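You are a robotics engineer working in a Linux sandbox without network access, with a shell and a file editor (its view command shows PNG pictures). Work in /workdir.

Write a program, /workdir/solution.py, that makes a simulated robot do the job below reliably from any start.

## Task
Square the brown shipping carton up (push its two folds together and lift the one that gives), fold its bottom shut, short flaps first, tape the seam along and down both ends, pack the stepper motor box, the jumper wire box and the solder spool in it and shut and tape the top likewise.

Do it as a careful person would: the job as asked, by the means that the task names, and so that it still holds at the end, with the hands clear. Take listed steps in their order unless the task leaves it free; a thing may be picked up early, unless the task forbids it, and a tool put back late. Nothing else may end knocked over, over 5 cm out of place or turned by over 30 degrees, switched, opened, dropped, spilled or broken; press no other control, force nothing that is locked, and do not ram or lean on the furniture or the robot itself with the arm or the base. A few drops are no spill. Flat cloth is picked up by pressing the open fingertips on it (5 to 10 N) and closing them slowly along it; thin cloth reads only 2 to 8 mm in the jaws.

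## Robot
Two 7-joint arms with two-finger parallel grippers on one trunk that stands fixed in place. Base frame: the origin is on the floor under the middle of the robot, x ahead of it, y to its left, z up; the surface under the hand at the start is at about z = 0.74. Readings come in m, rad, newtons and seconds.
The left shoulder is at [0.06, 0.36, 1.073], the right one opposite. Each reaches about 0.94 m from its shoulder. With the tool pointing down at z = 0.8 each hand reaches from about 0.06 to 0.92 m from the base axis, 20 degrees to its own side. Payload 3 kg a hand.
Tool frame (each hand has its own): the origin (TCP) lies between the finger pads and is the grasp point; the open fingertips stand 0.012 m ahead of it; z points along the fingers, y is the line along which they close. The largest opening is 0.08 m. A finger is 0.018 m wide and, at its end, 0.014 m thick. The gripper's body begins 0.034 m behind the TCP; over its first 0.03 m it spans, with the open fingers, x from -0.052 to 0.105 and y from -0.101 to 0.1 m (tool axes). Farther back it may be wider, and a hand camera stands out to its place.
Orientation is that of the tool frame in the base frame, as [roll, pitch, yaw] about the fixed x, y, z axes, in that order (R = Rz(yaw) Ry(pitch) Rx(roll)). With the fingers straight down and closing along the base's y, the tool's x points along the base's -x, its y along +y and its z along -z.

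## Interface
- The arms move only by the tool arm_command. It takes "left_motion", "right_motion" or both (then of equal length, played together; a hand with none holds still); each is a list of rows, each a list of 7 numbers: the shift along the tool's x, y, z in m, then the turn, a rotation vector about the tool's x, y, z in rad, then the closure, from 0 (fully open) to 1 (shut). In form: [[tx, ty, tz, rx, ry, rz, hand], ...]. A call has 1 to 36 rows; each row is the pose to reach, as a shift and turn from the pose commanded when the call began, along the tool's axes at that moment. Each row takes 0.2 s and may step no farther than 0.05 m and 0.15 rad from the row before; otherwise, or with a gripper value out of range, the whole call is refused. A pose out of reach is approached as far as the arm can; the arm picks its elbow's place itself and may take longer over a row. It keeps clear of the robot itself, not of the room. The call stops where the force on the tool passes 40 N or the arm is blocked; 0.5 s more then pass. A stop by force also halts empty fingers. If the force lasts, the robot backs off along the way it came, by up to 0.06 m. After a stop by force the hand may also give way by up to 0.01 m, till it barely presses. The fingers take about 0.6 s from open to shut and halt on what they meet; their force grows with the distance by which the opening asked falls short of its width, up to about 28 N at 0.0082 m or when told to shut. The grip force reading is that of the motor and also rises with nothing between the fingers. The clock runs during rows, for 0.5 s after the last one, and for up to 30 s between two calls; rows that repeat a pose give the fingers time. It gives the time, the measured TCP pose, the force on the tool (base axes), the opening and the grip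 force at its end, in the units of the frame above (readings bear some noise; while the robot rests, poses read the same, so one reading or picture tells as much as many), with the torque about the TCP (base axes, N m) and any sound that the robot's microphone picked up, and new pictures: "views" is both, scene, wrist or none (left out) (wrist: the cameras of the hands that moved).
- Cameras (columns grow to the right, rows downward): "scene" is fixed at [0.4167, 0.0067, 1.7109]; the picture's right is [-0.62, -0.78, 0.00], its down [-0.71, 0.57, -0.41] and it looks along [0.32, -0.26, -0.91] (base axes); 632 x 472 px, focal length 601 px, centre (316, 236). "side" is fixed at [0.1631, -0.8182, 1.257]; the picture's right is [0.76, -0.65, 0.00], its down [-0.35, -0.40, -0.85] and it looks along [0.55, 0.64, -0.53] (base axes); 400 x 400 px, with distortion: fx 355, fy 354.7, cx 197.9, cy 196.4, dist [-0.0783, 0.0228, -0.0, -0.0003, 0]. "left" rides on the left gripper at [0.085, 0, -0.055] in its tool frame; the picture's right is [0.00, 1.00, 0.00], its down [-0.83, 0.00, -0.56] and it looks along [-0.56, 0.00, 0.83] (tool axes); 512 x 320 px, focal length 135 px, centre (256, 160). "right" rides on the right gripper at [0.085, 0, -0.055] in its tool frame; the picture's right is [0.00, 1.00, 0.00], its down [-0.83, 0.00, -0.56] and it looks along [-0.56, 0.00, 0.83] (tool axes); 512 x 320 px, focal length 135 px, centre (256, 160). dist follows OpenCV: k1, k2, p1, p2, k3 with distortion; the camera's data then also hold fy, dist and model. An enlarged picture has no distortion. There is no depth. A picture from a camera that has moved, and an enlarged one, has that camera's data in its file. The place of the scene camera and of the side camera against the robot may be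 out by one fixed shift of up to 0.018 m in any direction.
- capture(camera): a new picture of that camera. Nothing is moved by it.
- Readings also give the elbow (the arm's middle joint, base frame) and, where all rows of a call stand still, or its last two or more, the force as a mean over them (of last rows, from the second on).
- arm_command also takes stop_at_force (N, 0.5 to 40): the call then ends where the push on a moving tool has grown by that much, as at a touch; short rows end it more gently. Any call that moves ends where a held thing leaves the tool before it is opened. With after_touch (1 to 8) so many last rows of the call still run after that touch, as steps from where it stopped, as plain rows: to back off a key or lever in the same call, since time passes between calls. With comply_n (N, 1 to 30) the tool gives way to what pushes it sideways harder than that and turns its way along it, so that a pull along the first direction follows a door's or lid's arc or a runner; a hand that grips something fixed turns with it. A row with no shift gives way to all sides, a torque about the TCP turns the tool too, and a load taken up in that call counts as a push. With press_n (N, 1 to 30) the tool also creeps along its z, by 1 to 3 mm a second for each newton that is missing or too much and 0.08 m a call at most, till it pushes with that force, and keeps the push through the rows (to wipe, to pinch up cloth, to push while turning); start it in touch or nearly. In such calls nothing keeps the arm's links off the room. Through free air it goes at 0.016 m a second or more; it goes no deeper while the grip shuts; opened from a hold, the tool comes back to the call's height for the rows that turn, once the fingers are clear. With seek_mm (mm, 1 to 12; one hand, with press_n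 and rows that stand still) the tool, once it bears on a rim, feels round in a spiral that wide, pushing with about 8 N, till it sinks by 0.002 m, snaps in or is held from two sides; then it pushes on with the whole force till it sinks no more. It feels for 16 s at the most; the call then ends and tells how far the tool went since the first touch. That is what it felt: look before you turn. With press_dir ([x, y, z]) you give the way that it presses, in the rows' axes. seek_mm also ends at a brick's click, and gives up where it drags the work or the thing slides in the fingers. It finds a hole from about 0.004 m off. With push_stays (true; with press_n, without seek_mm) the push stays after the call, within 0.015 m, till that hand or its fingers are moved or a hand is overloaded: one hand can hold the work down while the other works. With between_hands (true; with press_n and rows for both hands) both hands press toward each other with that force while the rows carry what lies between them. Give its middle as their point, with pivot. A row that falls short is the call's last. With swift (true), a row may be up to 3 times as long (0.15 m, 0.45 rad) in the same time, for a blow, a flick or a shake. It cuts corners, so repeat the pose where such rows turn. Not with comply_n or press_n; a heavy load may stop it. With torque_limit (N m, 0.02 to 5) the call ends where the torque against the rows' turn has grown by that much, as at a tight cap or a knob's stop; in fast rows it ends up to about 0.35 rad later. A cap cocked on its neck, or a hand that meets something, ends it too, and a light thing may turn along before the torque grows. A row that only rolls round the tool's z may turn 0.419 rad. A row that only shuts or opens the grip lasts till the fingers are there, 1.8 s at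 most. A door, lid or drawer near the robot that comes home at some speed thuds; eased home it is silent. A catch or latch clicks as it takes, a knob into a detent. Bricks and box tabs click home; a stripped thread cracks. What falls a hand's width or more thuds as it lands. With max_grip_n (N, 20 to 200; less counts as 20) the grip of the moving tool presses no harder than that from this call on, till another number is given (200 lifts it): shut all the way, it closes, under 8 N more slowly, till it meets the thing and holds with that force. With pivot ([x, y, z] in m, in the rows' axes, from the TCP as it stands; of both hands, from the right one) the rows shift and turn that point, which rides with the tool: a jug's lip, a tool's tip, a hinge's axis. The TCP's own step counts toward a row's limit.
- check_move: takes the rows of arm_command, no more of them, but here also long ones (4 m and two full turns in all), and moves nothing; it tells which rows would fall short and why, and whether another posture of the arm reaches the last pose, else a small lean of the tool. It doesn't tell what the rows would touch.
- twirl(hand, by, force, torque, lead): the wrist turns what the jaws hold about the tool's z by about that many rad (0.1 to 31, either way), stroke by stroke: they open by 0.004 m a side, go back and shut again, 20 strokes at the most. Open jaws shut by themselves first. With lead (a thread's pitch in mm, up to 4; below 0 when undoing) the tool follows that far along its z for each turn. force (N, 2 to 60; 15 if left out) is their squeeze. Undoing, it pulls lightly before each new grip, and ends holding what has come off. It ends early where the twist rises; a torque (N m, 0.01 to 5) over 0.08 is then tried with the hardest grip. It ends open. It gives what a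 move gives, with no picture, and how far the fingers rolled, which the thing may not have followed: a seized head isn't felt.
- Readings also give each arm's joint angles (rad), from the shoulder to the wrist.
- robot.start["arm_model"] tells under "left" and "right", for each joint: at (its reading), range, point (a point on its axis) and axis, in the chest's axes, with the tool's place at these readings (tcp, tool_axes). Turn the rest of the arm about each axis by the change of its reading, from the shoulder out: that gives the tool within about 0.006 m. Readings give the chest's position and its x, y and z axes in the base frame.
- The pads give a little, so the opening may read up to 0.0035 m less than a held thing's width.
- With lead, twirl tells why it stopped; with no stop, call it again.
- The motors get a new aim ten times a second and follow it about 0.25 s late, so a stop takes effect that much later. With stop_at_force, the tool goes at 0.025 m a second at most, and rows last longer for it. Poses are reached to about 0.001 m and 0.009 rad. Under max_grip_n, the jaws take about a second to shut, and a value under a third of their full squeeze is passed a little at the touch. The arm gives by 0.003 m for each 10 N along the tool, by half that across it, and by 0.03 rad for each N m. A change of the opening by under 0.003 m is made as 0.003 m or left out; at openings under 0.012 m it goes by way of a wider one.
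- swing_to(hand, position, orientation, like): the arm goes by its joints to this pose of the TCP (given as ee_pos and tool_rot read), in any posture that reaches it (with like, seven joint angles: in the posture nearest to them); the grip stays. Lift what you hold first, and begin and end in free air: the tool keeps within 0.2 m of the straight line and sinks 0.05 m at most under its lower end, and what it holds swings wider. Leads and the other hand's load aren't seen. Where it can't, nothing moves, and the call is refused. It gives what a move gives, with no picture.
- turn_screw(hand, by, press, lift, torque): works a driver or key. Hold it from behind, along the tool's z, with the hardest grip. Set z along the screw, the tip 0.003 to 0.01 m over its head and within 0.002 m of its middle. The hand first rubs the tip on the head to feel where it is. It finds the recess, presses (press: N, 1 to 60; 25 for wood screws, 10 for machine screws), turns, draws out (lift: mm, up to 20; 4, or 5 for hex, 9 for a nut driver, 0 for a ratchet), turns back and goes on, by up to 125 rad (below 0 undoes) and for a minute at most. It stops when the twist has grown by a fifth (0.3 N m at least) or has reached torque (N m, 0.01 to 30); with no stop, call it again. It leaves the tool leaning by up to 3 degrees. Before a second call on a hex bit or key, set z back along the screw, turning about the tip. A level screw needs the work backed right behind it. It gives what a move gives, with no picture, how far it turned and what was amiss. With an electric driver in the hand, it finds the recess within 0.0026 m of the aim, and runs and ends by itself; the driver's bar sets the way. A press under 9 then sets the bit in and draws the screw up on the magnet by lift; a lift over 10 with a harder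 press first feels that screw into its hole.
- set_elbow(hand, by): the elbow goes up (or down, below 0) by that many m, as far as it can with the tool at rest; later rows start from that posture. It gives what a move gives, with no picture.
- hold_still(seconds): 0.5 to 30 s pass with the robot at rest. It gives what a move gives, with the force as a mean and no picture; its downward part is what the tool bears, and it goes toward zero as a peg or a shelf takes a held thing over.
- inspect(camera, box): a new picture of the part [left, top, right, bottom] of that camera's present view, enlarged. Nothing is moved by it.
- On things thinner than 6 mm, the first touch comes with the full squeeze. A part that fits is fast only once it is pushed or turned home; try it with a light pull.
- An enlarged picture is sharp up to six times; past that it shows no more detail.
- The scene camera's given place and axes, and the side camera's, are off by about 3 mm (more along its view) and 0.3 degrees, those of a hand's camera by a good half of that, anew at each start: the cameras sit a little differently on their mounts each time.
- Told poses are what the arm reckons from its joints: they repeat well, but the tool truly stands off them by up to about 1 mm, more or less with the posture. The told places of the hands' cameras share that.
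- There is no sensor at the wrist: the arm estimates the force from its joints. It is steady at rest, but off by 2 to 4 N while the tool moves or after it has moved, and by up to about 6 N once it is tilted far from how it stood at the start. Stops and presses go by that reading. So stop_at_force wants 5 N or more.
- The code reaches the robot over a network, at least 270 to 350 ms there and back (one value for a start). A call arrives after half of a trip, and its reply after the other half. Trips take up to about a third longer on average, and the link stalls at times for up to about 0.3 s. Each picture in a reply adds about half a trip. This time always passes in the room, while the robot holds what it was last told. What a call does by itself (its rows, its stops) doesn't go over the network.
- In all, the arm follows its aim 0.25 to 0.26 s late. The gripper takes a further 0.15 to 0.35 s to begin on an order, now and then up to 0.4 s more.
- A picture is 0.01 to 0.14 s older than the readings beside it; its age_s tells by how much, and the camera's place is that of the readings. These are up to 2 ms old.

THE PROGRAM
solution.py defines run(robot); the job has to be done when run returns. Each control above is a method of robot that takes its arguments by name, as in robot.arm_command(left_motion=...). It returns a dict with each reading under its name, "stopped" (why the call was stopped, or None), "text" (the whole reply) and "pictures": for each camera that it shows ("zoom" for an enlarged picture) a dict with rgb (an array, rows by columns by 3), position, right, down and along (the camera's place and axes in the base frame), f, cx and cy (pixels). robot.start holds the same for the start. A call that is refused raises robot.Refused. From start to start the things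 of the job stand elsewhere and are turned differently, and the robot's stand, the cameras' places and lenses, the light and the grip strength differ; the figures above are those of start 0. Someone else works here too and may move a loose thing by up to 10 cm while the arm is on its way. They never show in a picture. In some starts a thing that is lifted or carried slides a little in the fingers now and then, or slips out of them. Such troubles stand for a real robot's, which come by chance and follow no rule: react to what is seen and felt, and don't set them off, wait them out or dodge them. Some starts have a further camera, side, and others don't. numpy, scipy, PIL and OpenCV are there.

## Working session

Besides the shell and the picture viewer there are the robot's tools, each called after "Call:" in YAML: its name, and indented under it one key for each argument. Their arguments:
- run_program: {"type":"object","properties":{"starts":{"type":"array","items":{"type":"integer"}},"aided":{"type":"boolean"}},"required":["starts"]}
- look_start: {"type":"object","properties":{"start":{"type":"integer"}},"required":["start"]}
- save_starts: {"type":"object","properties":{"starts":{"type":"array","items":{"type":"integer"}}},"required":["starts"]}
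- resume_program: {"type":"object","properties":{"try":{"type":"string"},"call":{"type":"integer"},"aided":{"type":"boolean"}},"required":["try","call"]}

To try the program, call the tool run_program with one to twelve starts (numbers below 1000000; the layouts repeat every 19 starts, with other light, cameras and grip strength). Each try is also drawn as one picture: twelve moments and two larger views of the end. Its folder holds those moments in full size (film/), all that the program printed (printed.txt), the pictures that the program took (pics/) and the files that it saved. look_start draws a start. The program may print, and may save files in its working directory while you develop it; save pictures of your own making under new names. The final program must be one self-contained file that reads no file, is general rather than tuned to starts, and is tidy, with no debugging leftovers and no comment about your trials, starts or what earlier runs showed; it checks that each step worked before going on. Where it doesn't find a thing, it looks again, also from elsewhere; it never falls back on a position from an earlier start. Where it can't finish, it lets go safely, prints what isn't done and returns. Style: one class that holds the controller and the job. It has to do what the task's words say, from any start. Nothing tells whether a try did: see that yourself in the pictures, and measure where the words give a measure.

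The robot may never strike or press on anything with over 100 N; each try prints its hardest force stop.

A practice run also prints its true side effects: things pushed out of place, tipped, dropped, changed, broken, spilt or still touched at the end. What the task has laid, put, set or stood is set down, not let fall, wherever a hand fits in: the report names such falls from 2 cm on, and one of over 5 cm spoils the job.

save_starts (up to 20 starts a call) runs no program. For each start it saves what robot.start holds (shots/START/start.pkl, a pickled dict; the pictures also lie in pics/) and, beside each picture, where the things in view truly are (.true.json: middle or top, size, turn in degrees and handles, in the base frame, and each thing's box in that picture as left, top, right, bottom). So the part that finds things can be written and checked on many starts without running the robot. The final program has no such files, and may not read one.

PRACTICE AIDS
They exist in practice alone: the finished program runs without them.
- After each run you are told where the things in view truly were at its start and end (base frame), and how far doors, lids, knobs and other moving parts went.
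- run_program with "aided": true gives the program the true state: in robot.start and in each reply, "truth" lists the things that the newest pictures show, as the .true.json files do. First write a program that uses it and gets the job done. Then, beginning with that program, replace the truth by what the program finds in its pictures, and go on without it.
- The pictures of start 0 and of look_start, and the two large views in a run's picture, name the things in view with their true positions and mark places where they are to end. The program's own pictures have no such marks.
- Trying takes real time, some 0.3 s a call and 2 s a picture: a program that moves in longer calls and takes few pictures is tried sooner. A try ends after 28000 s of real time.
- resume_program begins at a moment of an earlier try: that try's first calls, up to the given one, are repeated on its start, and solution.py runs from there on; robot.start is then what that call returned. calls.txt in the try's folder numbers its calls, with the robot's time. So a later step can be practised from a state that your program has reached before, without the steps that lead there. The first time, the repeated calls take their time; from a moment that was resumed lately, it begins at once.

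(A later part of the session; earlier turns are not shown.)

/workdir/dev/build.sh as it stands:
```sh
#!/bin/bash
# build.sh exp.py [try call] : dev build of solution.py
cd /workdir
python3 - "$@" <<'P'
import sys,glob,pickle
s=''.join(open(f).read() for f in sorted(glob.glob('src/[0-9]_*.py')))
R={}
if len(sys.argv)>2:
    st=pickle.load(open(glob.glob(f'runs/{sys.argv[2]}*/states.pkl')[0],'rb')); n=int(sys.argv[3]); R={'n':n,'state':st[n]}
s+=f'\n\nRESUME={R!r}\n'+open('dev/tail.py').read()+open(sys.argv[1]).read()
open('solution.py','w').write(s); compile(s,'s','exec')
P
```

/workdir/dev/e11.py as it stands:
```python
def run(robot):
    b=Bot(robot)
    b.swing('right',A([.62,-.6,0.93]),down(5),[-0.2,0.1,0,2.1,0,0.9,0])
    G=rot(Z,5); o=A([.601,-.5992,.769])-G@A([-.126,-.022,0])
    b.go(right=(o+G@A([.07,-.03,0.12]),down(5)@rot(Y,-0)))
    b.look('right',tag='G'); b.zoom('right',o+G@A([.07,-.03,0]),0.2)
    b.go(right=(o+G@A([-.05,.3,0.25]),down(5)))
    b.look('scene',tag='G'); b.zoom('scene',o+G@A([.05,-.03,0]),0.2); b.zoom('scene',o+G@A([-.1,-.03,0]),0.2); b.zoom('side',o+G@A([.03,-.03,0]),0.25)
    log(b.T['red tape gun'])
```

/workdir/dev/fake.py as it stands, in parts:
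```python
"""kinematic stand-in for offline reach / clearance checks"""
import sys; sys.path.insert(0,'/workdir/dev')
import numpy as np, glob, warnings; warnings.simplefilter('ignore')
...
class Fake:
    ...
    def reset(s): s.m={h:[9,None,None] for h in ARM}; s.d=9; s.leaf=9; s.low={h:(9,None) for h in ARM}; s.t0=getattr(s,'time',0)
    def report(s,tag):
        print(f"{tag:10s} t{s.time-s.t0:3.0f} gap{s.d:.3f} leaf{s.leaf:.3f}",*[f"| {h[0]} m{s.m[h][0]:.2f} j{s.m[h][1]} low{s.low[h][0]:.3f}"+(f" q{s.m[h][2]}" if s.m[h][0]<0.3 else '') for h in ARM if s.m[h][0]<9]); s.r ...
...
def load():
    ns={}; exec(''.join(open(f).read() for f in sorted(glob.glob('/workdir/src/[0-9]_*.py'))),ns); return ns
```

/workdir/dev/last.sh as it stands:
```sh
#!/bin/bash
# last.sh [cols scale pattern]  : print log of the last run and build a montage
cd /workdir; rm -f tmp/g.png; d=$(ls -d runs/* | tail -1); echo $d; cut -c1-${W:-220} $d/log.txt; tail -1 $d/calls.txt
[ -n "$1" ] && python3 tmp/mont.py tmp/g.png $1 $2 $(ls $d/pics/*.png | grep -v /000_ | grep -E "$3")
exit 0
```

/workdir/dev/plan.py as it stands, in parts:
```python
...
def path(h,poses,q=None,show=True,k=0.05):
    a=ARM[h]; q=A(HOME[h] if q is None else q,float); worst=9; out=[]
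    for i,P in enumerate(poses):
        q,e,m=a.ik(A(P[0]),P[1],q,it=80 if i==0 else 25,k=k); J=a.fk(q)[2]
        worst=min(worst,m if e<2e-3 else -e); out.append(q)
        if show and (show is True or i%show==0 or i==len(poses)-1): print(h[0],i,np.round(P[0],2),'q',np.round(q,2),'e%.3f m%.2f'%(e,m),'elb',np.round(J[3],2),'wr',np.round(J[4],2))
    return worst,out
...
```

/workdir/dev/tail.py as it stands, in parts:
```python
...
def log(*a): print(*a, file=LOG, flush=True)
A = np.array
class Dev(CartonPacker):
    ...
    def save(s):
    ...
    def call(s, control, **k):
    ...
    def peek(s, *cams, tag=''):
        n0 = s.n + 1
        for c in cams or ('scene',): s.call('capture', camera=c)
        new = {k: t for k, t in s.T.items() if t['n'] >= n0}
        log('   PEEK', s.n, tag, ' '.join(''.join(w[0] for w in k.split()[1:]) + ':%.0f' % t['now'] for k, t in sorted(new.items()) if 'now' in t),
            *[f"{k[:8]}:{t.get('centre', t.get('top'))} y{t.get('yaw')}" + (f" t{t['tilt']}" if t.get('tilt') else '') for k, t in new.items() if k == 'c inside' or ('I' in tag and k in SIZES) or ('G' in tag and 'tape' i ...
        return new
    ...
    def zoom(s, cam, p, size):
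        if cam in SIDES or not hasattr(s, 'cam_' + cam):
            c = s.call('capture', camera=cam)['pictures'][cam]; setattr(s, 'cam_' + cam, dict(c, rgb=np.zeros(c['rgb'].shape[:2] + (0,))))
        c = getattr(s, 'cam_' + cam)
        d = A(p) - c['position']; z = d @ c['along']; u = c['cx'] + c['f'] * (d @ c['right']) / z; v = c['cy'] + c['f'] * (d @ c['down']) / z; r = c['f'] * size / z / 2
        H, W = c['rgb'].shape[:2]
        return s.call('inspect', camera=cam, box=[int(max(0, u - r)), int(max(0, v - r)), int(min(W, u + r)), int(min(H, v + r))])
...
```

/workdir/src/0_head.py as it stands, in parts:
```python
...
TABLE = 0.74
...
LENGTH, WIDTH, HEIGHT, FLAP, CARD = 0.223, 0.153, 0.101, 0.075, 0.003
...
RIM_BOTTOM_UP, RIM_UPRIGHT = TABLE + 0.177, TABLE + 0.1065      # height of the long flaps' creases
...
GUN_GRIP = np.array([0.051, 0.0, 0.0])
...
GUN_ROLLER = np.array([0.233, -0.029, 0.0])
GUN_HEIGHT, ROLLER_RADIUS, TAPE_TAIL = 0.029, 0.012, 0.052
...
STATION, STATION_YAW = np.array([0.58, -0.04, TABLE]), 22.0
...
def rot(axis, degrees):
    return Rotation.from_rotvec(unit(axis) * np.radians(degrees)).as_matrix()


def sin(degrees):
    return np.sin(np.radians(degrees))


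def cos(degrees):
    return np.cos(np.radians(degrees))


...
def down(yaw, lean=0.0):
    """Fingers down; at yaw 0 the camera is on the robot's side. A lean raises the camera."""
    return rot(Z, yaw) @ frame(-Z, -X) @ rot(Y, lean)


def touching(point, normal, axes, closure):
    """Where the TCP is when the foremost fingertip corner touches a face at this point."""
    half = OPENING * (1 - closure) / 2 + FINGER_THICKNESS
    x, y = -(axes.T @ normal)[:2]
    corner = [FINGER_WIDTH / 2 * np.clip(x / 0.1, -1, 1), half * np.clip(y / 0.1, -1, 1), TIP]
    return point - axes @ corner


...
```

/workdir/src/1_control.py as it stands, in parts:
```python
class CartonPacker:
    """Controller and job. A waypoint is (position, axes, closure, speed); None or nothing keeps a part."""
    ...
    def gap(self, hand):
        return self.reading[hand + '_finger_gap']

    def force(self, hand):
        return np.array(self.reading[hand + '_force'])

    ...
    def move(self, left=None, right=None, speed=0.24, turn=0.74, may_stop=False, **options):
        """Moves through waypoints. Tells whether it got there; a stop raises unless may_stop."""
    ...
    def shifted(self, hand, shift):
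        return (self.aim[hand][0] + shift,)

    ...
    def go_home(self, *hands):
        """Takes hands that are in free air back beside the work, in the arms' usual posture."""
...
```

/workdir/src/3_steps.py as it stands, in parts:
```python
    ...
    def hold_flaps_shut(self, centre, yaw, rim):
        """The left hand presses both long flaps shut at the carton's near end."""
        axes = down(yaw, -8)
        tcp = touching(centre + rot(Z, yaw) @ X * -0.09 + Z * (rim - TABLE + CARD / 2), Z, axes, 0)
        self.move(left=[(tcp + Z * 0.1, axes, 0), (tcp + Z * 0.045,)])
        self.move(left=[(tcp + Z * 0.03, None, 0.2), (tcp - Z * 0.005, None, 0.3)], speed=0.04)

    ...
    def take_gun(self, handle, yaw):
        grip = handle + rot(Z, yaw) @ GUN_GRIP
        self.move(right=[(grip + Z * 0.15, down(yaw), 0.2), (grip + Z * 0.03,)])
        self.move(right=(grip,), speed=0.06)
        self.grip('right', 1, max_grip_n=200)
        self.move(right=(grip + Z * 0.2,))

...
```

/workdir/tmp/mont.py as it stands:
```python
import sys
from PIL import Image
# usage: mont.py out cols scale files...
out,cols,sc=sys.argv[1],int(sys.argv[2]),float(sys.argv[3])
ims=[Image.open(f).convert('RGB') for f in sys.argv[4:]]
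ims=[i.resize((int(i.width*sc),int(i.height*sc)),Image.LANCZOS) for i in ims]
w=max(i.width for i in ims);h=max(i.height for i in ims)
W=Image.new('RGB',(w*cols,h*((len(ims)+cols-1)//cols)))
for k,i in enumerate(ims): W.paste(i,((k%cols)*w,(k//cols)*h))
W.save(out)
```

View /workdir/tmp/g.png

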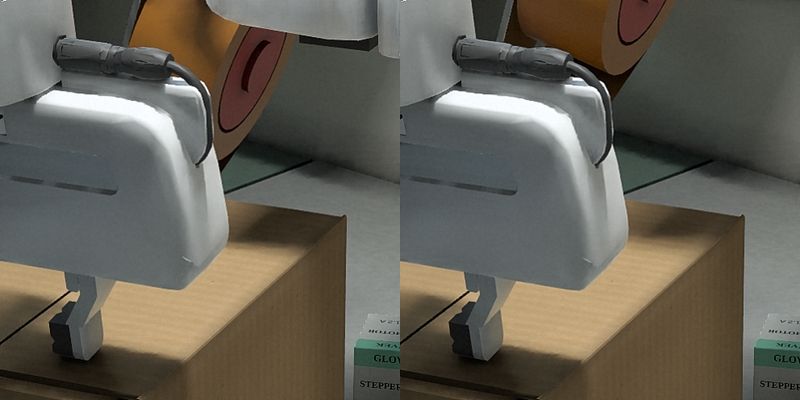

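```bash
cd /workdir && ls runs/037_start2/pics; cat runs/037_start2/pics/*side.true.json 2>/dev/null | head -0; python3 - <<'P'
import json,glob
for f in sorted(glob.glob('runs/037_start2/pics/*.json')):
    d=json.load(open(f)); print(f,list(d)[:12])
P
grep -n "0.651\|take\|grip" dev/e9.py dev/e11.py | head; cat dev/e9.py; cut -c1-200 runs/02[34]*/log.txt | head -50
```

```text
132_side.json
132_side.png
140_side.json
140_side.png
141_zoom.json
141_zoom.png
142_side.json
142_side.png
147_zoom.json
147_zoom.png
148_side.json
148_side.png
runs/037_start2/pics/132_side.json ['position', 'right', 'down', 'along', 'f', 'cx', 'cy', 'fy', 'dist', 'model', 'age_s']
runs/037_start2/pics/140_side.json ['position', 'right', 'down', 'along', 'f', 'cx', 'cy', 'fy', 'dist', 'model', 'age_s']
runs/037_start2/pics/141_zoom.json ['position', 'right', 'down', 'along', 'f', 'cx', 'cy', 'age_s']
runs/037_start2/pics/142_side.json ['position', 'right', 'down', 'along', 'f', 'cx', 'cy', 'fy', 'dist', 'model', 'age_s']
runs/037_start2/pics/147_zoom.json ['position', 'right', 'down', 'along', 'f', 'cx', 'cy', 'age_s']
runs/037_start2/pics/148_side.json ['position', 'right', 'down', 'along', 'f', 'cx', 'cy', 'fy', 'dist', 'model', 'age_s']
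dev/e9.py:7:    b.go(right=(p+Z*0.05,)); b.go(right=(p,),v=0.05); b.grip('right',1,max_grip_n=200)
def run(robot):
    b=Bot(robot)
    c=A([.637,-.0655,.9185])
    b.swing('right',A([.6,-.5,1.0]),down(5),[-0.2,0.1,0,2.1,0,0.9,0])
    b.go(right=(None,None,0.3))
    G=rot(Z,5); o=A([.601,-.5992,.769])-G@A([-.126,-.022,0]); p=o+G@GP
    b.go(right=(p+Z*0.05,)); b.go(right=(p,),v=0.05); b.grip('right',1,max_grip_n=200)
    b.by('right',Z*0.25)
    T=-X; w=c+X*0.125
    b.go(right=gun(A([.6,-.3,.97]),T,0),tag='+')
    b.go(right=[gun(w+A([.02,0,.03]),T,0),gun(w+A([.02,0,-.055]),T,0)],tag='+')
    b.look('side'); b.zoom('side',w,0.25)
    b.go(right=gun(w+A([-.01,0,-.055]),T,0),v=0.01,stop_at_force=5,tag='wall'); log('roller',b.pose('right')[0]-gun(0*Z,T,0)[0]-w)
    b.zoom('side',w,0.2); b.look('side')
#1 t235 swing r p[ 0.5996 -0.4996  0.9998] e[-0.4  0.4 -0.2] er0.2 F[2.3, 0.1, 0.4] gap0.0563 g0.0 M[-0.01, 0.03, -0.01] q[-0.53  0.11  0.28  2.13 -0.04  0.91 -0.32]
#5 t242 grip r p[ 0.6515 -0.5949  0.7693] e[-0.3 -0.1  0.3] er0.2 F[1.6, -1.2, -0.6] gap0.0221 g25.2
#7 t249 + r p[ 0.735  -0.4085  1.093 ] e[ -68.  -143.   -57.5] er53.9 F[1.8, 0.7, -3.4] gap0.0221 g24.6 M[0.1, 0.31, 0.19] q[-0.54  1.11  0.77  0.57  0.2   2.06  0.78]
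    !! ['right hand out of reach, approached as far as the arm can: row 10 (row 10: the arm is stretched; short by 0.02']
#1 t235 swing r p[ 0.6    -0.5001  1.0001] e[ 0.  -0.1  0.1] er0.2 F[2.3, -0.3, 0.3] gap0.0563 g0.0 M[-0.01, 0.02, -0.02] q[-0.54  0.12  0.3   2.12 -0.04  0.91 -0.31]
#5 t242 grip r p[ 0.6512 -0.5947  0.7694] e[-0.6  0.1  0.4] er0.2 F[1.1, -0.1, 2.8] gap0.0221 g25.5
#7 t249 + r p[ 0.6417 -0.3005  1.152 ] e[ 0.7 -0.5  0. ] er0.3 F[0.3, 0.3, -3.9] gap0.0221 g25.3 M[0.1, -0.19, 0.11] q[-0.58  0.3   0.33  1.9   1.35  1.73  0.96]
#8 t252 + r p[ 0.8235 -0.0652  1.0449] e[ 0.5  0.3 -0.6] er0.0 F[-1.2, -1.4, -5.3] gap0.0221 g24.7 M[0.24, -0.11, 0.04] q[-0.09  1.02  0.41  1.04  1.32  1.3   1.12]
   LOOK 9  bbf:90 bw:93 fbf:90 ftf:1 lbf:91 ltf:0 lw:87 rbf:90 c inside:[0.634, -0.065, 0.911] y0.0 tNone
#12 t258 wall r p[ 0.7954 -0.0665  1.046 ] e[ 2.4 -1.   0.5] er1.1 F[4.0, 0.9, -4.1] gap0.0221 g24.8
roller [-0.0076 -0.001  -0.0545]
   LOOK 14  bbf:90 bw:93 fbf:90 ftf:1 lbf:91 ltf:0 lw:87 rbf:90 c inside:[0.634, -0.065, 0.911] y0.0 tNone
```

```bash
cd /workdir && cat > dev/x7.py <<'P'
def main(b):
    H=A([.6,-.601,.769]); yaw=2
    def g(tag):
        t=b.peek('right').get('red tape gun'); log('     ',tag,t and (t['centre'],t['yaw'],t['tilt'],t['handles']))
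        return t
    for gx,v in((.051,.24),(.051,.24),(.051,.06),(.058,.24),(.04,.06)):
        grip=H+rot(Z,yaw)@X*gx
        b.move(right=[(grip + Z * 0.15, down(yaw), 0.2), (grip + Z * 0.03,)]); b.move(right=(grip,), speed=0.06)
        b.grip('right', 1, max_grip_n=200); g('gripped')
        b.move(right=(grip + Z * 0.2,),speed=v); g(f'lifted {gx} {v}')
        b.move(right=[(grip + Z * 0.2+Y*.1,),(grip+Z*.2,)]); g('shaken')
        b.move(right=(grip+Z*.06,),speed=.1); b.move(right=(grip,),speed=.025); t=g('down')
        b.grip('right',.2); t=g('open'); H=A(t['handles'][0]); yaw=t['yaw']
P
dev/build.sh dev/x7.py 036 92
```

```text
(no output)
```

Call:
resume_program:
  try: "036_start2"
  call: 92
  aided: true

```text
start 2: the program ran to its end; ended at 309 s after 65 calls; force stops 0; side effects: spares carton back bottom is still touched; spares carton front bottom is still touched; picture: runs/038_start2/film.png
truly, at the start (base frame, m): brown shipping carton middle [0.562, -0.084, 0.742], turned -93.0 degrees; stepper motor box middle [0.848, -0.01, 0.764], turned 120.0 degrees; brown shipping carton inside top [0.518, -0.081, 0.818], turned -93.0 degrees; jumper wire box middle [0.636, 0.107, 0.755], turned 81.0 degrees; solder spool middle [0.813, 0.095, 0.755], turned 72.0 degrees; brown shipping carton back wall middle [0.553, -0.233, 0.751], turned to 178.0 degrees (shut 90.0, open 0.0); brown shipping carton right wall middle [0.551, -0.269, 0.744], turned to 2.0 degrees (shut 90.0, open 0.0); brown shipping carton back top flap middle [0.642, -0.238, 0.751], turned to 0.0 degrees (shut 90.0, open 0.0); brown shipping carton back bottom flap middle [0.465, -0.228, 0.751], turned to 0.0 degrees (shut 90.0, open 0.0); brown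 shipping carton right bottom flap middle [0.467, -0.264, 0.744], turned to -0.0 degrees (shut 90.0, open 0.0); purple resistor block middle [0.712, 0.418, 0.765], turned -90.0 degrees; brown shipping carton front top flap middle [0.651, -0.089, 0.742], turned to 0.0 degrees (shut 90.0, open 0.0); brown shipping carton left wall middle [0.564, -0.049, 0.748], turned to 2.0 degrees (shut 90.0, open 0.0); brown shipping carton front bottom flap middle [0.473, -0.079, 0.742], turned to 0.0 degrees (shut 90.0, open 0.0); brown shipping carton left top flap middle [0.649, -0.053, 0.748], turned to 0.0 degrees (shut 90.0, open 0.0); blue resistor block middle [0.782, 0.418, 0.765], turned -90.0 degrees
truly, at the end (base frame, m): brown shipping carton middle [0.603, -0.116, 0.866], turned 19.0 degrees; stepper motor box middle [0.848, -0.01, 0.764], turned 120.0 degrees; brown shipping carton inside top [0.579, -0.044, 0.911], turned 19.0 degrees; jumper wire box middle [0.8, 0.21, 0.755], turned -20.0 degrees; solder spool middle [0.813, 0.095, 0.755], turned 72.0 degrees; brown shipping carton left bottom flap middle [0.509, -0.067, 0.913], turned to 90.0 degrees (shut 90.0, open 0.0); brown shipping carton left wall middle [0.473, -0.08, 0.866], turned to 89.9 degrees (shut 90.0, open 0.0); red tape gun middle [0.698, -0.579, 0.769], turned 2.0 degrees; brown shipping carton front bottom flap middle [0.591, -0.08, 0.917], turned to 90.2 degrees (shut 90.0, open 0.0); brown shipping carton back bottom flap middle [0.566, -0.007, 0.917], turned to 90.3 degrees (shut 90.0, open 0.0); brown shipping carton back wall middle [0.554, 0.029, 0.866], turned to 90.1 degrees (shut 90.0, open 0.0); brown shipping carton left top flap middle [0.473, -0.08, 0.782], turned to 0.0 degrees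 (shut 90.0, open 0.0); brown shipping carton right bottom flap middle [0.648, -0.02, 0.913], turned to 90.0 degrees (shut 90.0, open 0.0); brown shipping carton front top flap middle [0.603, -0.116, 0.778], turned to 1.0 degrees (shut 90.0, open 0.0); brown shipping carton back top flap middle [0.554, 0.029, 0.778], turned to 0.9 degrees (shut 90.0, open 0.0)
truly, parts that move: brown shipping carton back wall turns from 90 (shut) to 0 (open) degrees: 178 at the start, 89.4 to 178 on the way, 90.1 at the end; brown shipping carton right wall turns from 90 (shut) to 0 (open) degrees: 2 at the start, 2 to 90.6 on the way, 89.9 at the end; brown shipping carton back top flap turns from 90 (shut) to 0 (open) degrees: 0 at the start, 0 to 1.2 on the way, 0.9 at the end; brown shipping carton back bottom flap turns from 90 (shut) to 0 (open) degrees: 0 at the start, -4.1 to 90.3 on the way, 90.3 at the end; brown shipping carton right bottom flap turns from 90 (shut) to 0 (open) degrees: -0 at the start, -0 to 157 on the way, 90 at the end; brown shipping carton front top flap turns from 90 (shut) to 0 (open) degrees: 0 at the start, 0 to 1.2 on the way, 1 at the end; brown shipping carton left wall turns from 90 (shut) to 0 (open) degrees: 2 at the start, 2 to 90.6 on the way, 89.9 at the end; brown shipping carton front bottom flap turns from 90 (shut) to 0 (open) degrees: 0 at the start, -2.8 to 90.3 on the way, 90.2 at the end
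```

```bash
cd /workdir && W=150 dev/last.sh | grep -v "go_home\|PEEK\|main\|^#"; d=$(ls -d runs/* | tail -1); python3 tmp/mont.py tmp/g.png 3 0.75 $(ls $d/pics/*right.png | head -6)
```

```text
runs/038_start2
      gripped ([0.693, -0.58, 0.769], 2.0, 0, [[0.6, -0.601, 0.769]])
      lifted 0.051 0.24 ([0.691, -0.58, 0.953], 2.0, 19, [[0.603, -0.601, 0.984]])
      shaken ([0.691, -0.581, 0.953], 2.0, 19, [[0.603, -0.601, 0.983]])
      down ([0.695, -0.581, 0.769], 2.0, 0, [[0.602, -0.601, 0.769]])
      open ([0.694, -0.581, 0.769], 2.0, 0, [[0.602, -0.601, 0.769]])
      gripped ([0.694, -0.581, 0.769], 2.0, 0, [[0.602, -0.601, 0.769]])
      lifted 0.051 0.24 ([0.694, -0.58, 0.968], 2.0, 1, [[0.602, -0.6, 0.969]])
      shaken ([0.694, -0.581, 0.969], 2.0, 0, [[0.601, -0.601, 0.969]])
      down ([0.695, -0.58, 0.769], 2.0, 0, [[0.602, -0.601, 0.769]])
      open ([0.695, -0.581, 0.769], 2.0, 0, [[0.602, -0.601, 0.769]])
      gripped ([0.695, -0.58, 0.769], 2.0, 0, [[0.602, -0.601, 0.769]])
      lifted 0.051 0.06 ([0.695, -0.58, 0.968], 2.0, 0, [[0.602, -0.601, 0.969]])
      shaken ([0.695, -0.58, 0.968], 2.0, 0, [[0.602, -0.601, 0.969]])
      down ([0.696, -0.579, 0.769], 2.0, 0, [[0.603, -0.6, 0.769]])
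      open ([0.696, -0.58, 0.769], 2.0, 0, [[0.603, -0.601, 0.769]])
      gripped ([0.696, -0.58, 0.769], 2.0, 0, [[0.603, -0.601, 0.769]])
      lifted 0.058 0.24 ([0.695, -0.581, 0.956], 2.0, 19, [[0.607, -0.601, 0.986]])
      shaken ([0.695, -0.58, 0.956], 2.0, 19, [[0.607, -0.601, 0.986]])
      down ([0.698, -0.581, 0.769], 2.0, 0, [[0.605, -0.601, 0.769]])
      open ([0.697, -0.58, 0.769], 2.0, 0, [[0.604, -0.601, 0.769]])
      gripped ([0.697, -0.58, 0.769], 2.0, 0, [[0.604, -0.601, 0.769]])
      lifted 0.04 0.06 ([0.696, -0.58, 0.966], 2.0, 3, [[0.604, -0.601, 0.971]])
      shaken ([0.692, -0.58, 0.943], 2.0, 27, [[0.61, -0.6, 0.986]])
      down ([0.699, -0.58, 0.769], 2.0, 0, [[0.606, -0.6, 0.769]])
      open ([0.698, -0.579, 0.769], 2.0, 0, [[0.605, -0.6, 0.769]])
157 308.8 s capture
```

View /workdir/tmp/g.png

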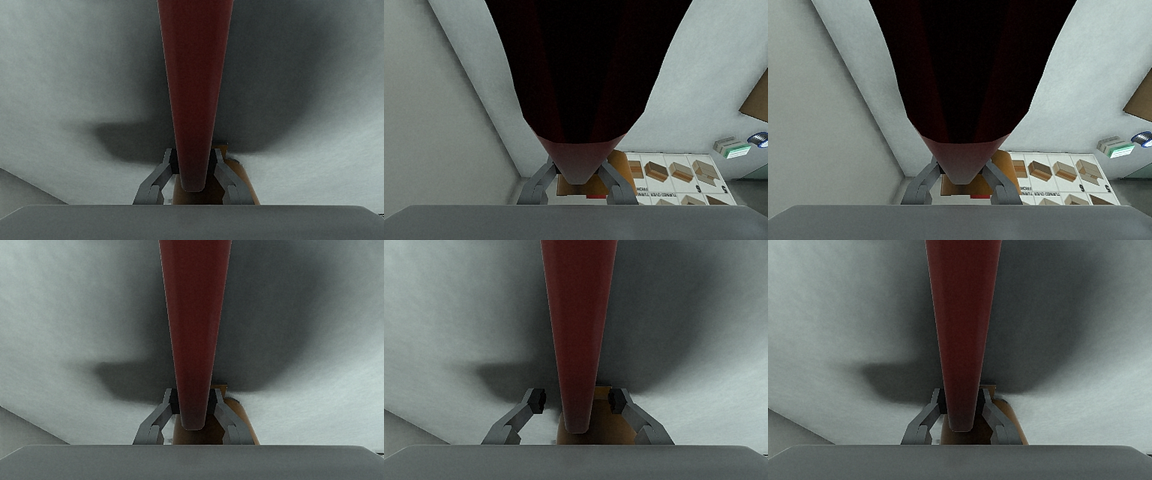

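```bash
cd /workdir
cat dev/vis.py; cat > tmp/h1.py <<'P'
import sys,glob; sys.path.insert(0,'dev')
import numpy as np, cv2, json
from PIL import Image
fs=sorted(glob.glob('runs/038_start2/pics/*right.png'))
for f in [fs[0],fs[1]]:
    im=np.array(Image.open(f).convert('RGB')).astype(int)
    for v in(5,60,120,180,200,220,240,250,258):
        print(v,im[v,256],im[v,150],im[v,400])
    print()
a=np.hstack([np.array(Image.open(f).convert('RGB'))[140:300,160:360] for f in (fs[0],fs[1])])
Image.fromarray(a).resize((1200,480),Image.LANCZOS).save('tmp/g.png')
P
python3 tmp/h1.py
```

```text
import numpy as np, json, cv2
from PIL import Image
def load(f):
    c=json.load(open(f.replace('.png','.json')))
    for k in('position','right','down','along'): c[k]=np.array(c[k])
    c['rgb']=np.array(Image.open(f).convert('RGB')); return c
def proj(c,P):
    d=np.asarray(P)-c['position']; z=d@c['along']; x=d@c['right']/z; y=d@c['down']/z
    if 'dist' in c:
        k1,k2,p1,p2,k3=c['dist']; r=x*x+y*y; k=1+k1*r+k2*r*r+k3*r**3
        x,y=x*k+2*p1*x*y+p2*(r+2*x*x),y*k+p1*(r+2*y*y)+2*p2*x*y
    return np.stack([c['cx']+c['f']*x,c['cy']+c.get('fy',c['f'])*y],-1)
def back(c,u,v,z):
    d=c['along']+c['right']*(u-c['cx'])/c['f']+c['down']*(v-c['cy'])/c['f']
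    return c['position']+d*(z-c['position'][2])/d[2]
def ortho(c,o,ex,ey,w,h,res):
    U,V=np.meshgrid(np.arange(w),np.arange(h))
    P=np.asarray(o)+U[...,None]*res*np.asarray(ex)+V[...,None]*res*np.asarray(ey)
    q=proj(c,P).astype(np.float32)-0.5
    return cv2.remap(c['rgb'],q[...,0],q[...,1],cv2.INTER_LINEAR)
5 [51 19 17] [ 97 107 105] [59 68 69]
60 [49 17 15] [ 97 107 104] [52 59 57]
120 [53 19 17] [90 99 96] [54 58 58]
180 [41 13 13] [46 49 47] [105 117 115]
200 [32 10  9] [52 55 52] [136 149 146]
220 [30 15 14] [112 124 122] [162 178 175]
240 [28 20 18] [128 138 135] [162 176 173]
250 [27 19 17] [123 135 131] [153 168 166]
258 [14 10  7] [125 136 133] [148 164 161]

5 [0 0 0] [6 1 0] [4 0 0]
60 [1 0 0] [122 134 131] [166 181 179]
120 [4 1 0] [113 123 118] [169 184 182]
180 [6 1 0] [73 78 74] [150 166 162]
200 [45 27 25] [105 112 107] [132 146 143]
220 [51 40 38] [110 117 110] [184 192 182]
240 [57 54 51] [107 116 110] [99 88 63]
250 [28 21 12] [107 114 107] [177 188 181]
258 [26 21 15] [106 114 109] [177 186 179]
```

View /workdir/tmp/g.png

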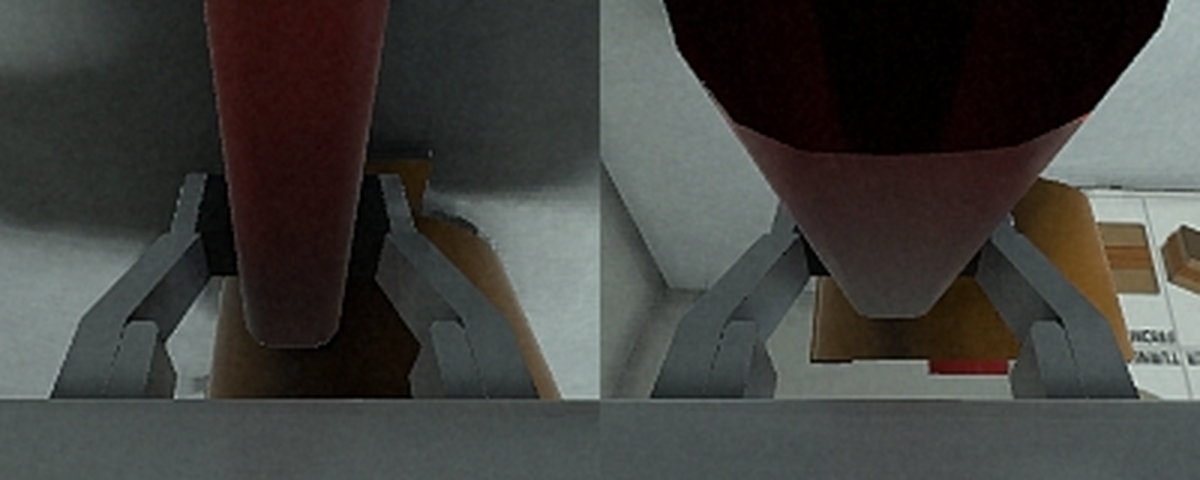

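```bash
cd /workdir && cat > tmp/h1.py <<'P'
import sys,glob; sys.path.insert(0,'dev')
import numpy as np, cv2, json
from vis import load
def slant(c):
    rgb=cv2.GaussianBlur(c['rgb'].astype(np.float32),(0,0),1)[:175]
    red=(rgb[...,0]-rgb[...,1:].max(2))/(rgb.sum(2)+20)>0.14
    mid=int(c['cx']); rows=np.flatnonzero(red[:,mid-8:mid+8].all(1))
    if len(rows)<120: return None,len(rows)
    L=mid-np.argmin(red[rows,mid::-1],1); R=mid+np.argmin(red[rows,mid:],1)
    N=[];res=[]
    for e in(L,R):
        vx,vy,x,y=cv2.fitLine(np.c_[e,rows].astype(np.float32),cv2.DIST_L1,0,.01,.01).ravel()
        res.append(np.percentile(abs((e-x)*vy-(rows-y)*vx),80))
        N.append(np.cross([vx,vy,0],[x-c['cx'],y-c['cy'],c['f']]))
    d=np.cross(*N); d*=np.sign(d[1])
    return np.degrees(np.arctan2(d[2],d[1]))-34,np.round(res,2),len(rows),np.degrees(np.arctan2(d[0],np.hypot(d[1],d[2])))
for f in sorted(glob.glob('runs/038_start2/pics/*right.png'))+sorted(glob.glob('runs/029_start2/pics/*right.png')): print(f[-22:],slant(load(f)))
P
python3 tmp/h1.py
```

```text
rt2/pics/129_right.png (np.float64(0.0448354114977505), array([0.42, 0.66]), 175, np.float64(-0.16666084114492355))
rt2/pics/132_right.png (None, 0)
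rt2/pics/134_right.png (None, 1)
rt2/pics/137_right.png (np.float64(-0.5020120853201391), array([0.41, 0.7 ]), 175, np.float64(-0.05876113531592225))
rt2/pics/139_right.png (np.float64(-0.09494859358913743), array([0.44, 0.67]), 175, np.float64(-0.15844543079013054))
rt2/pics/144_right.png (np.float64(0.05098069752662582), array([0.42, 0.62]), 175, np.float64(-0.21381627954920726))
rt2/pics/146_right.png (np.float64(1.6159647001728104), array([0.43, 0.45]), 175, np.float64(-0.2212756484875237))
rt2/pics/148_right.png (np.float64(1.7831314969974414), array([0.43, 0.5 ]), 175, np.float64(-0.21394429056387473))
rt2/pics/152_right.png (np.float64(0.22635893437193033), array([0.43, 0.63]), 175, np.float64(-0.11440442842164204))
rt2/pics/154_right.png (np.float64(0.12996960855756612), array([0.43, 0.58]), 175, np.float64(-0.20029372447819904))
rt2/pics/158_right.png (np.float64(0.21779259068245693), array([0.37, 0.66]), 175, np.float64(-0.09214948930491743))
rt2/pics/161_right.png (np.float64(1.5335908646030418), array([0.41, 0.52]), 175, np.float64(-0.18178172190952177))
rt2/pics/163_right.png (np.float64(1.7023595587103273), array([0.42, 0.52]), 175, np.float64(-0.16863576988076748))
rt2/pics/166_right.png (np.float64(0.4011869098051619), array([0.5 , 0.65]), 175, np.float64(-0.19330962290809095))
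rt2/pics/168_right.png (np.float64(-0.2357359326560413), array([0.43, 0.63]), 175, np.float64(-0.11077379817569455))
rt2/pics/173_right.png (np.float64(0.17139555002840012), array([0.43, 0.6 ]), 175, np.float64(-0.1295899733345717))
rt2/pics/175_right.png (None, 0)
rt2/pics/177_right.png (None, 0)
rt2/pics/181_right.png (np.float64(0.2182442977753638), array([0.37, 0.63]), 175, np.float64(-0.09204310559267083))
rt2/pics/183_right.png (np.float64(0.3433035832138387), array([0.41, 0.61]), 175, np.float64(-0.12915449551214658))
rt2/pics/187_right.png (np.float64(-0.46592280107199713), array([0.57, 0.79]), 175, np.float64(-0.2433207224663684))
rt2/pics/189_right.png (np.float64(3.7883123496159428), array([0.54, 0.53]), 175, np.float64(-0.15033548571547525))
rt2/pics/192_right.png (None, 1)
rt2/pics/195_right.png (np.float64(-0.08810598377760925), array([0.6 , 0.94]), 175, np.float64(-0.10892608210368246))
rt2/pics/197_right.png (np.float64(-0.8236653697589986), array([0.69, 1.06]), 175, np.float64(-0.08735981699495049))
rt2/pics/203_right.png (np.float64(-3.2105862777979475), array([0.61, 2.77]), 175, np.float64(0.095620695851903))
rt2/pics/209_right.png (np.float64(-4.576792681615448), array([0.56, 0.7 ]), 175, np.float64(-2.3861688342038745))
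rt2/pics/212_right.png (np.float64(-4.573602413863526), array([0.67, 0.74]), 175, np.float64(-2.384635085420895))
```

```bash
cd /workdir && cat > dev/x8.py <<'P'
def slant(c):
    rgb=cv2.GaussianBlur(c['rgb'].astype(np.float32),(0,0),1)[:175]
    red=(rgb[...,0]-rgb[...,1:].max(2))/(rgb.sum(2)+20)>0.14
    mid=int(c['cx']); rows=np.flatnonzero(red[:,mid-8:mid+8].all(1))
    if len(rows)<120: return None
    L=mid-np.argmin(red[rows,mid::-1],1); R=mid+np.argmin(red[rows,mid:],1)
    N=[]
    for e in(L,R):
        vx,vy,x,y=cv2.fitLine(np.c_[e,rows].astype(np.float32),cv2.DIST_L1,0,.01,.01).ravel()
        N.append(np.cross([vx,vy,0],[x-c['cx'],y-c['cy'],c['f']]))
    d=np.cross(*N); d*=np.sign(d[1])
    return np.degrees(np.arctan2(d[2],d[1]))-34,np.degrees(np.arctan2(d[0],np.hypot(d[1],d[2])))
def setup(b,c,a,rim=RIM_BOTTOM_UP):
    axes = rot(Z, a); top = c + Z * (rim - TABLE + CARD / 2); end=(LENGTH + CARD) / 2
    def gun(along, height, tilt, aside=0.0):
        held = axes @ np.column_stack([-Z, X, -Y]) @ rot(Z, tilt)
        return top + axes @ np.array([along, aside, height]) + held @ (GUN_GRIP - GUN_ROLLER), held @ down(0) @ rot(Y,-b.phi)
    def st(tag,pic=False):
        s=None
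        if pic:
            s=slant(b.call('capture',camera='right')['pictures']['right'])
        log('    ',tag,'F',(axes.T@b.force('right')).round(1),'gap',b.gap('right'),s and np.round(s,1),b.heard); b.heard=''
        return s
    return axes,top,end,gun,st
P
cat dev/x8.py > dev/x9.py; cat >> dev/x9.py <<'P'
def main(b):
    b.phi=0; axes,top,end,gun,st=setup(b,A([.579,-.044,.74]),19)
    b.move(right=[gun(0, 0.05, 0, -0.25), gun(end + 0.03, 0.03, 0), gun(end + 0.025, -TAPE_TAIL, 0)]); b.phi=st('free',1)[0]
    b.move(right=gun(end+.025,-TAPE_TAIL,0))
    b.move(right=gun(end+.002,-TAPE_TAIL,0),speed=.03); st('in')
    b.move(right=gun(end+.002,-.005,0),speed=.03); st('up',1)
    b.move(right=[gun(end + 0.004 * cos(arc), 0.009 * sin(arc), arc / 9) for arc in range(15, 91, 15)]+ [gun(end - 0.03, 0.009, 10)], speed=0.04, turn=0.5); st('top',1)
    steady = axes @ down(-90, -35)
    edge = touching(top + axes @ np.array([0.02, WIDTH / 2 - 0.015, 0]), Z, steady, 0)
    b.move(left=[b.shifted('left', Z * 0.04 - axes @ X * 0.02), (top + axes @ np.array([-0.1, 0.14, 0.08]),),(edge + axes @ Y * 0.06 + Z * 0.05, steady, 0), (edge + Z * 0.012,)])
    b.move(left=(edge - Z * 0.006,), speed=0.03); b.peek('scene')
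    b.move(right=[gun(0.03, 0.007, 25), gun(0.04 - end, 0.007, 40)], speed=0.07); st('along',1)
    b.move(right=[gun(-end, 0.007, 58)], speed=0.07); st('edge',1)
    for r,h in((.008,.005),(.014,.001),(.014,-.004),(.008,-.008),(.004,-.011),(.004,-.025),(.004,-.04),(.004,-.055)):
        b.move(right=gun(-end-r,h,58),speed=.03); st((r,h))
    st('down',1)
    for t in(48,42,36): b.move(right=gun(-end-.006,-.055,t),turn=.3); st(t)
    b.move(right=[gun(-end - 0.04, -TAPE_TAIL, 36), gun(-end - 0.04, 0.03, 30), gun(0, 0.05, 0, -0.25)],left=[(edge + Z * 0.02,), (edge + axes @ Y * 0.06 + Z * 0.1,)]); st('off',1)
    b.go_home('left'); b.zoom('side',top,.3); b.zoom('scene',top,.3); b.peek('scene')
P
grep -n "PEEK" runs/038_start2/log.txt | sed -n 7,9p | cut -c1-30; dev/build.sh dev/x9.py 038 107
```

```text
25:   PEEK 111  bbf:90 btf:1 b
28:   PEEK 113  bbf:90 btf:1 b
32:   PEEK 116  bbf:90 btf:1 b
```

```bash
cd /workdir && dev/build.sh dev/x9.py 038 111
```

```text
(no output)
```

Call:
resume_program:
  try: "038_start2"
  call: 111
  aided: true

```text
start 2: the program ran to its end; ended at 285 s after 36 calls; force stops 0; side effects: spares gun is still touched; picture: runs/039_start2/film.png
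truly, at the start (base frame, m): brown shipping carton middle [0.562, -0.084, 0.742], turned -93.0 degrees; stepper motor box middle [0.848, -0.01, 0.764], turned 120.0 degrees; brown shipping carton inside top [0.518, -0.081, 0.818], turned -93.0 degrees; jumper wire box middle [0.636, 0.107, 0.755], turned 81.0 degrees; solder spool middle [0.813, 0.095, 0.755], turned 72.0 degrees; brown shipping carton back wall middle [0.553, -0.233, 0.751], turned to 178.0 degrees (shut 90.0, open 0.0); brown shipping carton right wall middle [0.551, -0.269, 0.744], turned to 2.0 degrees (shut 90.0, open 0.0); brown shipping carton back top flap middle [0.642, -0.238, 0.751], turned to 0.0 degrees (shut 90.0, open 0.0); brown shipping carton back bottom flap middle [0.465, -0.228, 0.751], turned to 0.0 degrees (shut 90.0, open 0.0); brown shipping carton right bottom flap middle [0.467, -0.264, 0.744], turned to -0.0 degrees (shut 90.0, open 0.0); purple resistor block middle [0.712, 0.418, 0.765], turned -90.0 degrees; brown shipping carton front top flap middle [0.651, -0.089, 0.742], turned to 0.0 degrees (shut 90.0, open 0.0); brown shipping carton left wall middle [0.564, -0.049, 0.748], turned to 2.0 degrees (shut 90.0, open 0.0); brown shipping carton front bottom flap middle [0.473, -0.079, 0.742], turned to 0.0 degrees (shut 90.0, open 0.0); brown shipping carton left top flap middle [0.649, -0.053, 0.748], turned to 0.0 degrees (shut 90.0, open 0.0); blue resistor block middle [0.782, 0.418, 0.765], turned -90.0 degrees
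truly, at the end (base frame, m): brown shipping carton middle [0.501, -0.151, 0.866], turned 19.0 degrees; stepper motor box middle [0.848, -0.01, 0.764], turned 120.0 degrees; brown shipping carton inside top [0.476, -0.078, 0.911], turned 19.0 degrees; jumper wire box middle [0.8, 0.21, 0.755], turned -20.0 degrees; solder spool middle [0.813, 0.095, 0.755], turned 72.0 degrees; red tape gun middle [0.704, -0.265, 1.092], turned 103.0 degrees; brown shipping carton back wall middle [0.453, -0.005, 0.866], turned to 91.4 degrees (shut 90.0, open 0.0); brown shipping carton back bottom flap middle [0.466, -0.041, 0.917], turned to 90.3 degrees (shut 90.0, open 0.0); brown shipping carton front bottom flap middle [0.488, -0.115, 0.917], turned to 90.3 degrees (shut 90.0, open 0.0); brown shipping carton right bottom flap middle [0.546, -0.053, 0.913], turned to 90.0 degrees (shut 90.0, open 0.0); brown shipping carton right wall middle [0.583, -0.04, 0.866], turned to 88.6 degrees (shut 90.0, open 0.0); brown shipping carton left bottom flap middle [0.408, -0.103, 0.913], turned to 90.0 degrees (shut 90.0, open 0.0); brown shipping carton left wall middle [0.372, -0.115, 0.866], turned to 88.6 degrees (shut 90.0, open 0.0); brown shipping carton front top flap middle [0.501, -0.15, 0.778], turned to 0.8 degrees (shut 90.0, open 0.0); purple resistor block middle [0.712, 0.418, 0.765], turned -90.0 degrees
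truly, parts that move: brown shipping carton back wall turns from 90 (shut) to 0 (open) degrees: 178 at the start, 90.1 to 178 on the way, 91.4 at the end; brown shipping carton right wall turns from 90 (shut) to 0 (open) degrees: 2 at the start, 2 to 89.9 on the way, 88.6 at the end; brown shipping carton back top flap turns from 90 (shut) to 0 (open) degrees: 0 at the start, 0 to 0 on the way, 0 at the end; brown shipping carton back bottom flap turns from 90 (shut) to 0 (open) degrees: 0 at the start, 0 to 90.3 on the way, 90.3 at the end; brown shipping carton right bottom flap turns from 90 (shut) to 0 (open) degrees: -0 at the start, -0 to 90 on the way, 90 at the end; brown shipping carton front top flap turns from 90 (shut) to 0 (open) degrees: 0 at the start, 0 to 1.2 on the way, 0.8 at the end; brown shipping carton left wall turns from 90 (shut) to 0 (open) degrees: 2 at the start, 2 to 89.9 on the way, 88.6 at the end; brown shipping carton front bottom flap turns from 90 (shut) to 0 (open) degrees: 0 at the start, 0 to 90.3 on the way, 90.3 at the end
```

```bash
cd /workdir && W=170 dev/last.sh 2 1 zoom | grep -v "go_home\|main |"
```

```text
runs/039_start2
     free F [ 2.4 -0.6 -3.7] gap 0.0221 [-0.2  0.3] 
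     in F [ 5.7 -0.9 -4.7] gap 0.0227 None 
     up F [ 4.5 -2.1 -6.1] gap 0.0227 [0.1 3.4] heard: rip
     top F [ 8.  -0.4 -0.5] gap 0.025 None heard: rip
   PEEK 122  bbf:90 bw:90 fbf:90 ftf:1 lbf:90 ltf:0 lw:90 rbf:90 c inside:[0.479, -0.078, 0.911] y19.0
     along F [-0.  -0.6  1. ] gap 0.024 [1.6 6.4] heard: snap, rip, rip
     edge F [ 2.2 -0.9 -2.5] gap 0.0234 [-6.3  7.2] heard: rip, rip
     (0.008, 0.005) F [ 2.5 -1.2  2.6] gap 0.023 None 
     (0.014, 0.001) F [ 2.4 -2.   2.6] gap 0.0237 None 
     (0.014, -0.004) F [ 1.4 -0.9  3. ] gap 0.0243 None 
     (0.008, -0.008) F [ 0.9 -0.3  3.2] gap 0.025 None 
     (0.004, -0.011) F [ 0.6 -1.1  3.4] gap 0.0253 None 
     (0.004, -0.025) F [ 0.2 -0.2  4.6] gap 0.0269 None heard: rip
     (0.004, -0.04) F [ 0.4 -1.2  4.5] gap 0.0291 None 
     (0.004, -0.055) F [-0.4 -1.   6.6] gap 0.0314 None heard: rip
     down F [-0.4 -1.   6.6] gap 0.0314 None 
     48 F [ 0.3 -0.5  6.4] gap 0.0326 None 
     42 F [-0.4 -1.   9.7] gap 0.0336 None heard: rip
     36 F [-0.1 -2.   8.1] gap 0.0352 None heard: rip
     off F [ 2.6 -0.1 -4.8] gap 0.0221 [0.7 0.2] heard: rip, snap
   PEEK 147  bbf:90 bw:91 fbf:90 ftf:1 lbf:90 lw:89 rbf:90 rw:89 c inside:[0.476, -0.078, 0.911] y19.0
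147 284.7 s capture
```

```bash
cd /workdir && head -22 runs/039_start2/log.txt | cut -c1-170; ls runs/039_start2/film
```

```text
#112 t237 main |r e[0,0,0] F[2,0,-4] gap22.1
     free F [ 2.4 -0.6 -3.7] gap 0.0221 [-0.2  0.3] 
#114 t238 main |r e[0,0,0] F[2,1,-4] gap22.1
     in F [ 5.7 -0.9 -4.7] gap 0.0227 None 
#115 t240 main |r e[1,0,0] F[6,1,-5] gap22.7
#116 t242 main |r e[1,0,-1] F[5,0,-6] gap22.7 heard: rip
     up F [ 4.5 -2.1 -6.1] gap 0.0227 [0.1 3.4] heard: rip
#118 t246 main |r e[0,1,2] F[8,2,0] gap25.0 heard: rip
     top F [ 8.  -0.4 -0.5] gap 0.025 None heard: rip
#120 t250 main |l e[0,0,0] F[-2,0,-2]
#121 t252 main |l e[0,0,6] F[-3,-2,10]
   PEEK 122  bbf:90 bw:90 fbf:90 ftf:1 lbf:90 ltf:0 lw:90 rbf:90 c inside:[0.479, -0.078, 0.911] y19.0
#123 t257 main |r e[0,0,1] F[0,-1,1] gap24.0 heard: snap, rip, rip
     along F [-0.  -0.6  1. ] gap 0.024 [1.6 6.4] heard: snap, rip, rip
#125 t260 main |r e[0,0,0] F[2,0,-2] gap23.4 heard: rip, rip
     edge F [ 2.2 -0.9 -2.5] gap 0.0234 [-6.3  7.2] heard: rip, rip
     (0.008, 0.005) F [ 2.5 -1.2  2.6] gap 0.023 None 
#127 t261 main |r e[-1,0,1] F[3,0,3] gap23.0
     (0.014, 0.001) F [ 2.4 -2.   2.6] gap 0.0237 None 
#128 t262 main |r e[0,0,1] F[3,-1,3] gap23.7
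     (0.014, -0.004) F [ 1.4 -0.9  3. ] gap 0.0243 None 
#129 t264 main |r e[-1,0,2] F[2,0,3] gap24.3
00_202s.png
01_214s.png
02_225s.png
03_237s.png
04_250s.png
05_252s.png
06_252s.png
07_266s.png
08_281s.png
09_284s.png
10_285s.png
11_285s.png
```

View /workdir/tmp/g.png

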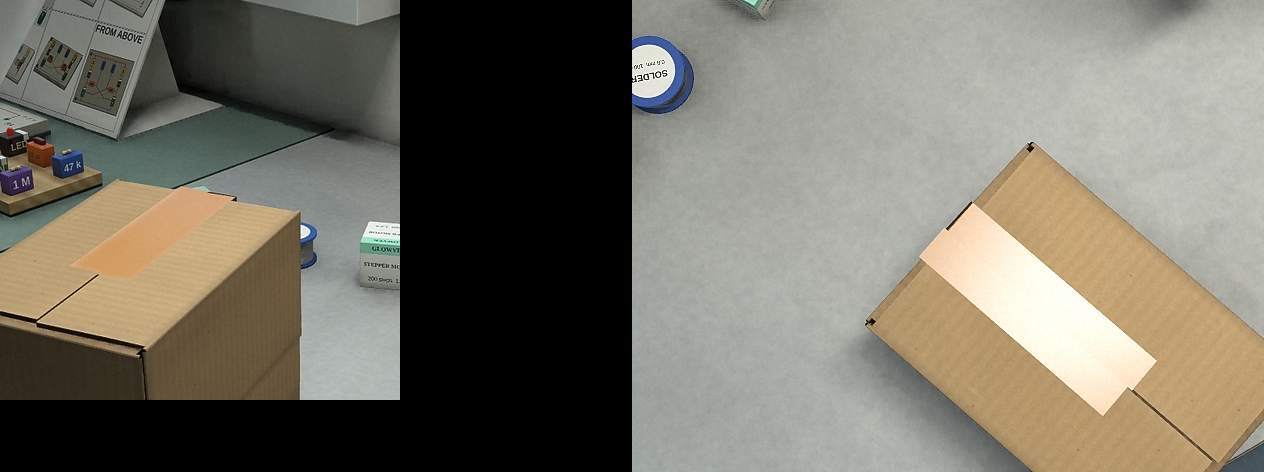

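```bash
cd /workdir && python3 - <<'P'
s=open('dev/x9.py').read()
a=s.index("    b.move(right=gun(end+.002,-.005,0)"); e=s.index("    steady =")
s=s[:a]+"""    b.move(right=[gun(end+.002,-.015,6),gun(end+.002,.004,14),gun(end,.0105,18)],speed=.03); st('up',1)
    b.move(right=[gun(end-.022,.0105,20)],speed=.03); st('over',1)
    b.move(right=[gun(end-.022,.008,20)],speed=.03); st('top',1)
"""+s[e:]
open('dev/x9.py','w').write(s)
P
cat > tmp/f2.py <<'P'
import sys; sys.path.insert(0,'/workdir/dev')
from fake import *
ns=load(); globals().update({k:v for k,v in ns.items() if k[0]!='_'})
log=lambda *a:None; A=np.array
exec(open('dev/x8.py').read())
for rim in RIM_BOTTOM_UP,RIM_UPRIGHT:
  r=Fake(ns); b=CartonPacker(r); b.phi=0
  b.hold_flaps_shut(STATION,22,rim); b.take_gun(A([.6,-.6,.769]),2); r.reset()
  axes,top,end,gun,st=setup(b,STATION,22,rim)
  b.move(right=[gun(0, 0.05, 0, -0.25), gun(end + 0.03, 0.03, 0), gun(end + 0.025, -TAPE_TAIL, 0)]); r.report('in')
  for t in(10,15,20,25): b.move(right=gun(end-.022,.008,t)); r.report(str(t))
P
python3 tmp/f2.py; dev/build.sh dev/x9.py 038 111
```

```text
in         t  5 gap0.076 leaf0.063 | r m0.69 j2 low1.001
10         t  1 gap0.059 leaf0.106 | r m0.85 j2 low1.021
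15         t  1 gap0.046 leaf0.203 | r m1.14 j2 low1.062
20         t  1 gap0.034 leaf0.214 | r m1.18 j2 low1.059
25         t  1 gap0.023 leaf0.223 | r m1.23 j2 low1.056
in         t  5 gap0.077 leaf0.033 | r m0.57 j2 low0.930
10         t  1 gap0.059 leaf0.064 | r m0.74 j2 low0.951
15         t  1 gap0.046 leaf0.132 | r m1.04 j2 low0.991
20         t  1 gap0.034 leaf0.143 | r m1.08 j2 low0.989
25         t  1 gap0.023 leaf0.152 | r m1.11 j2 low0.985
```

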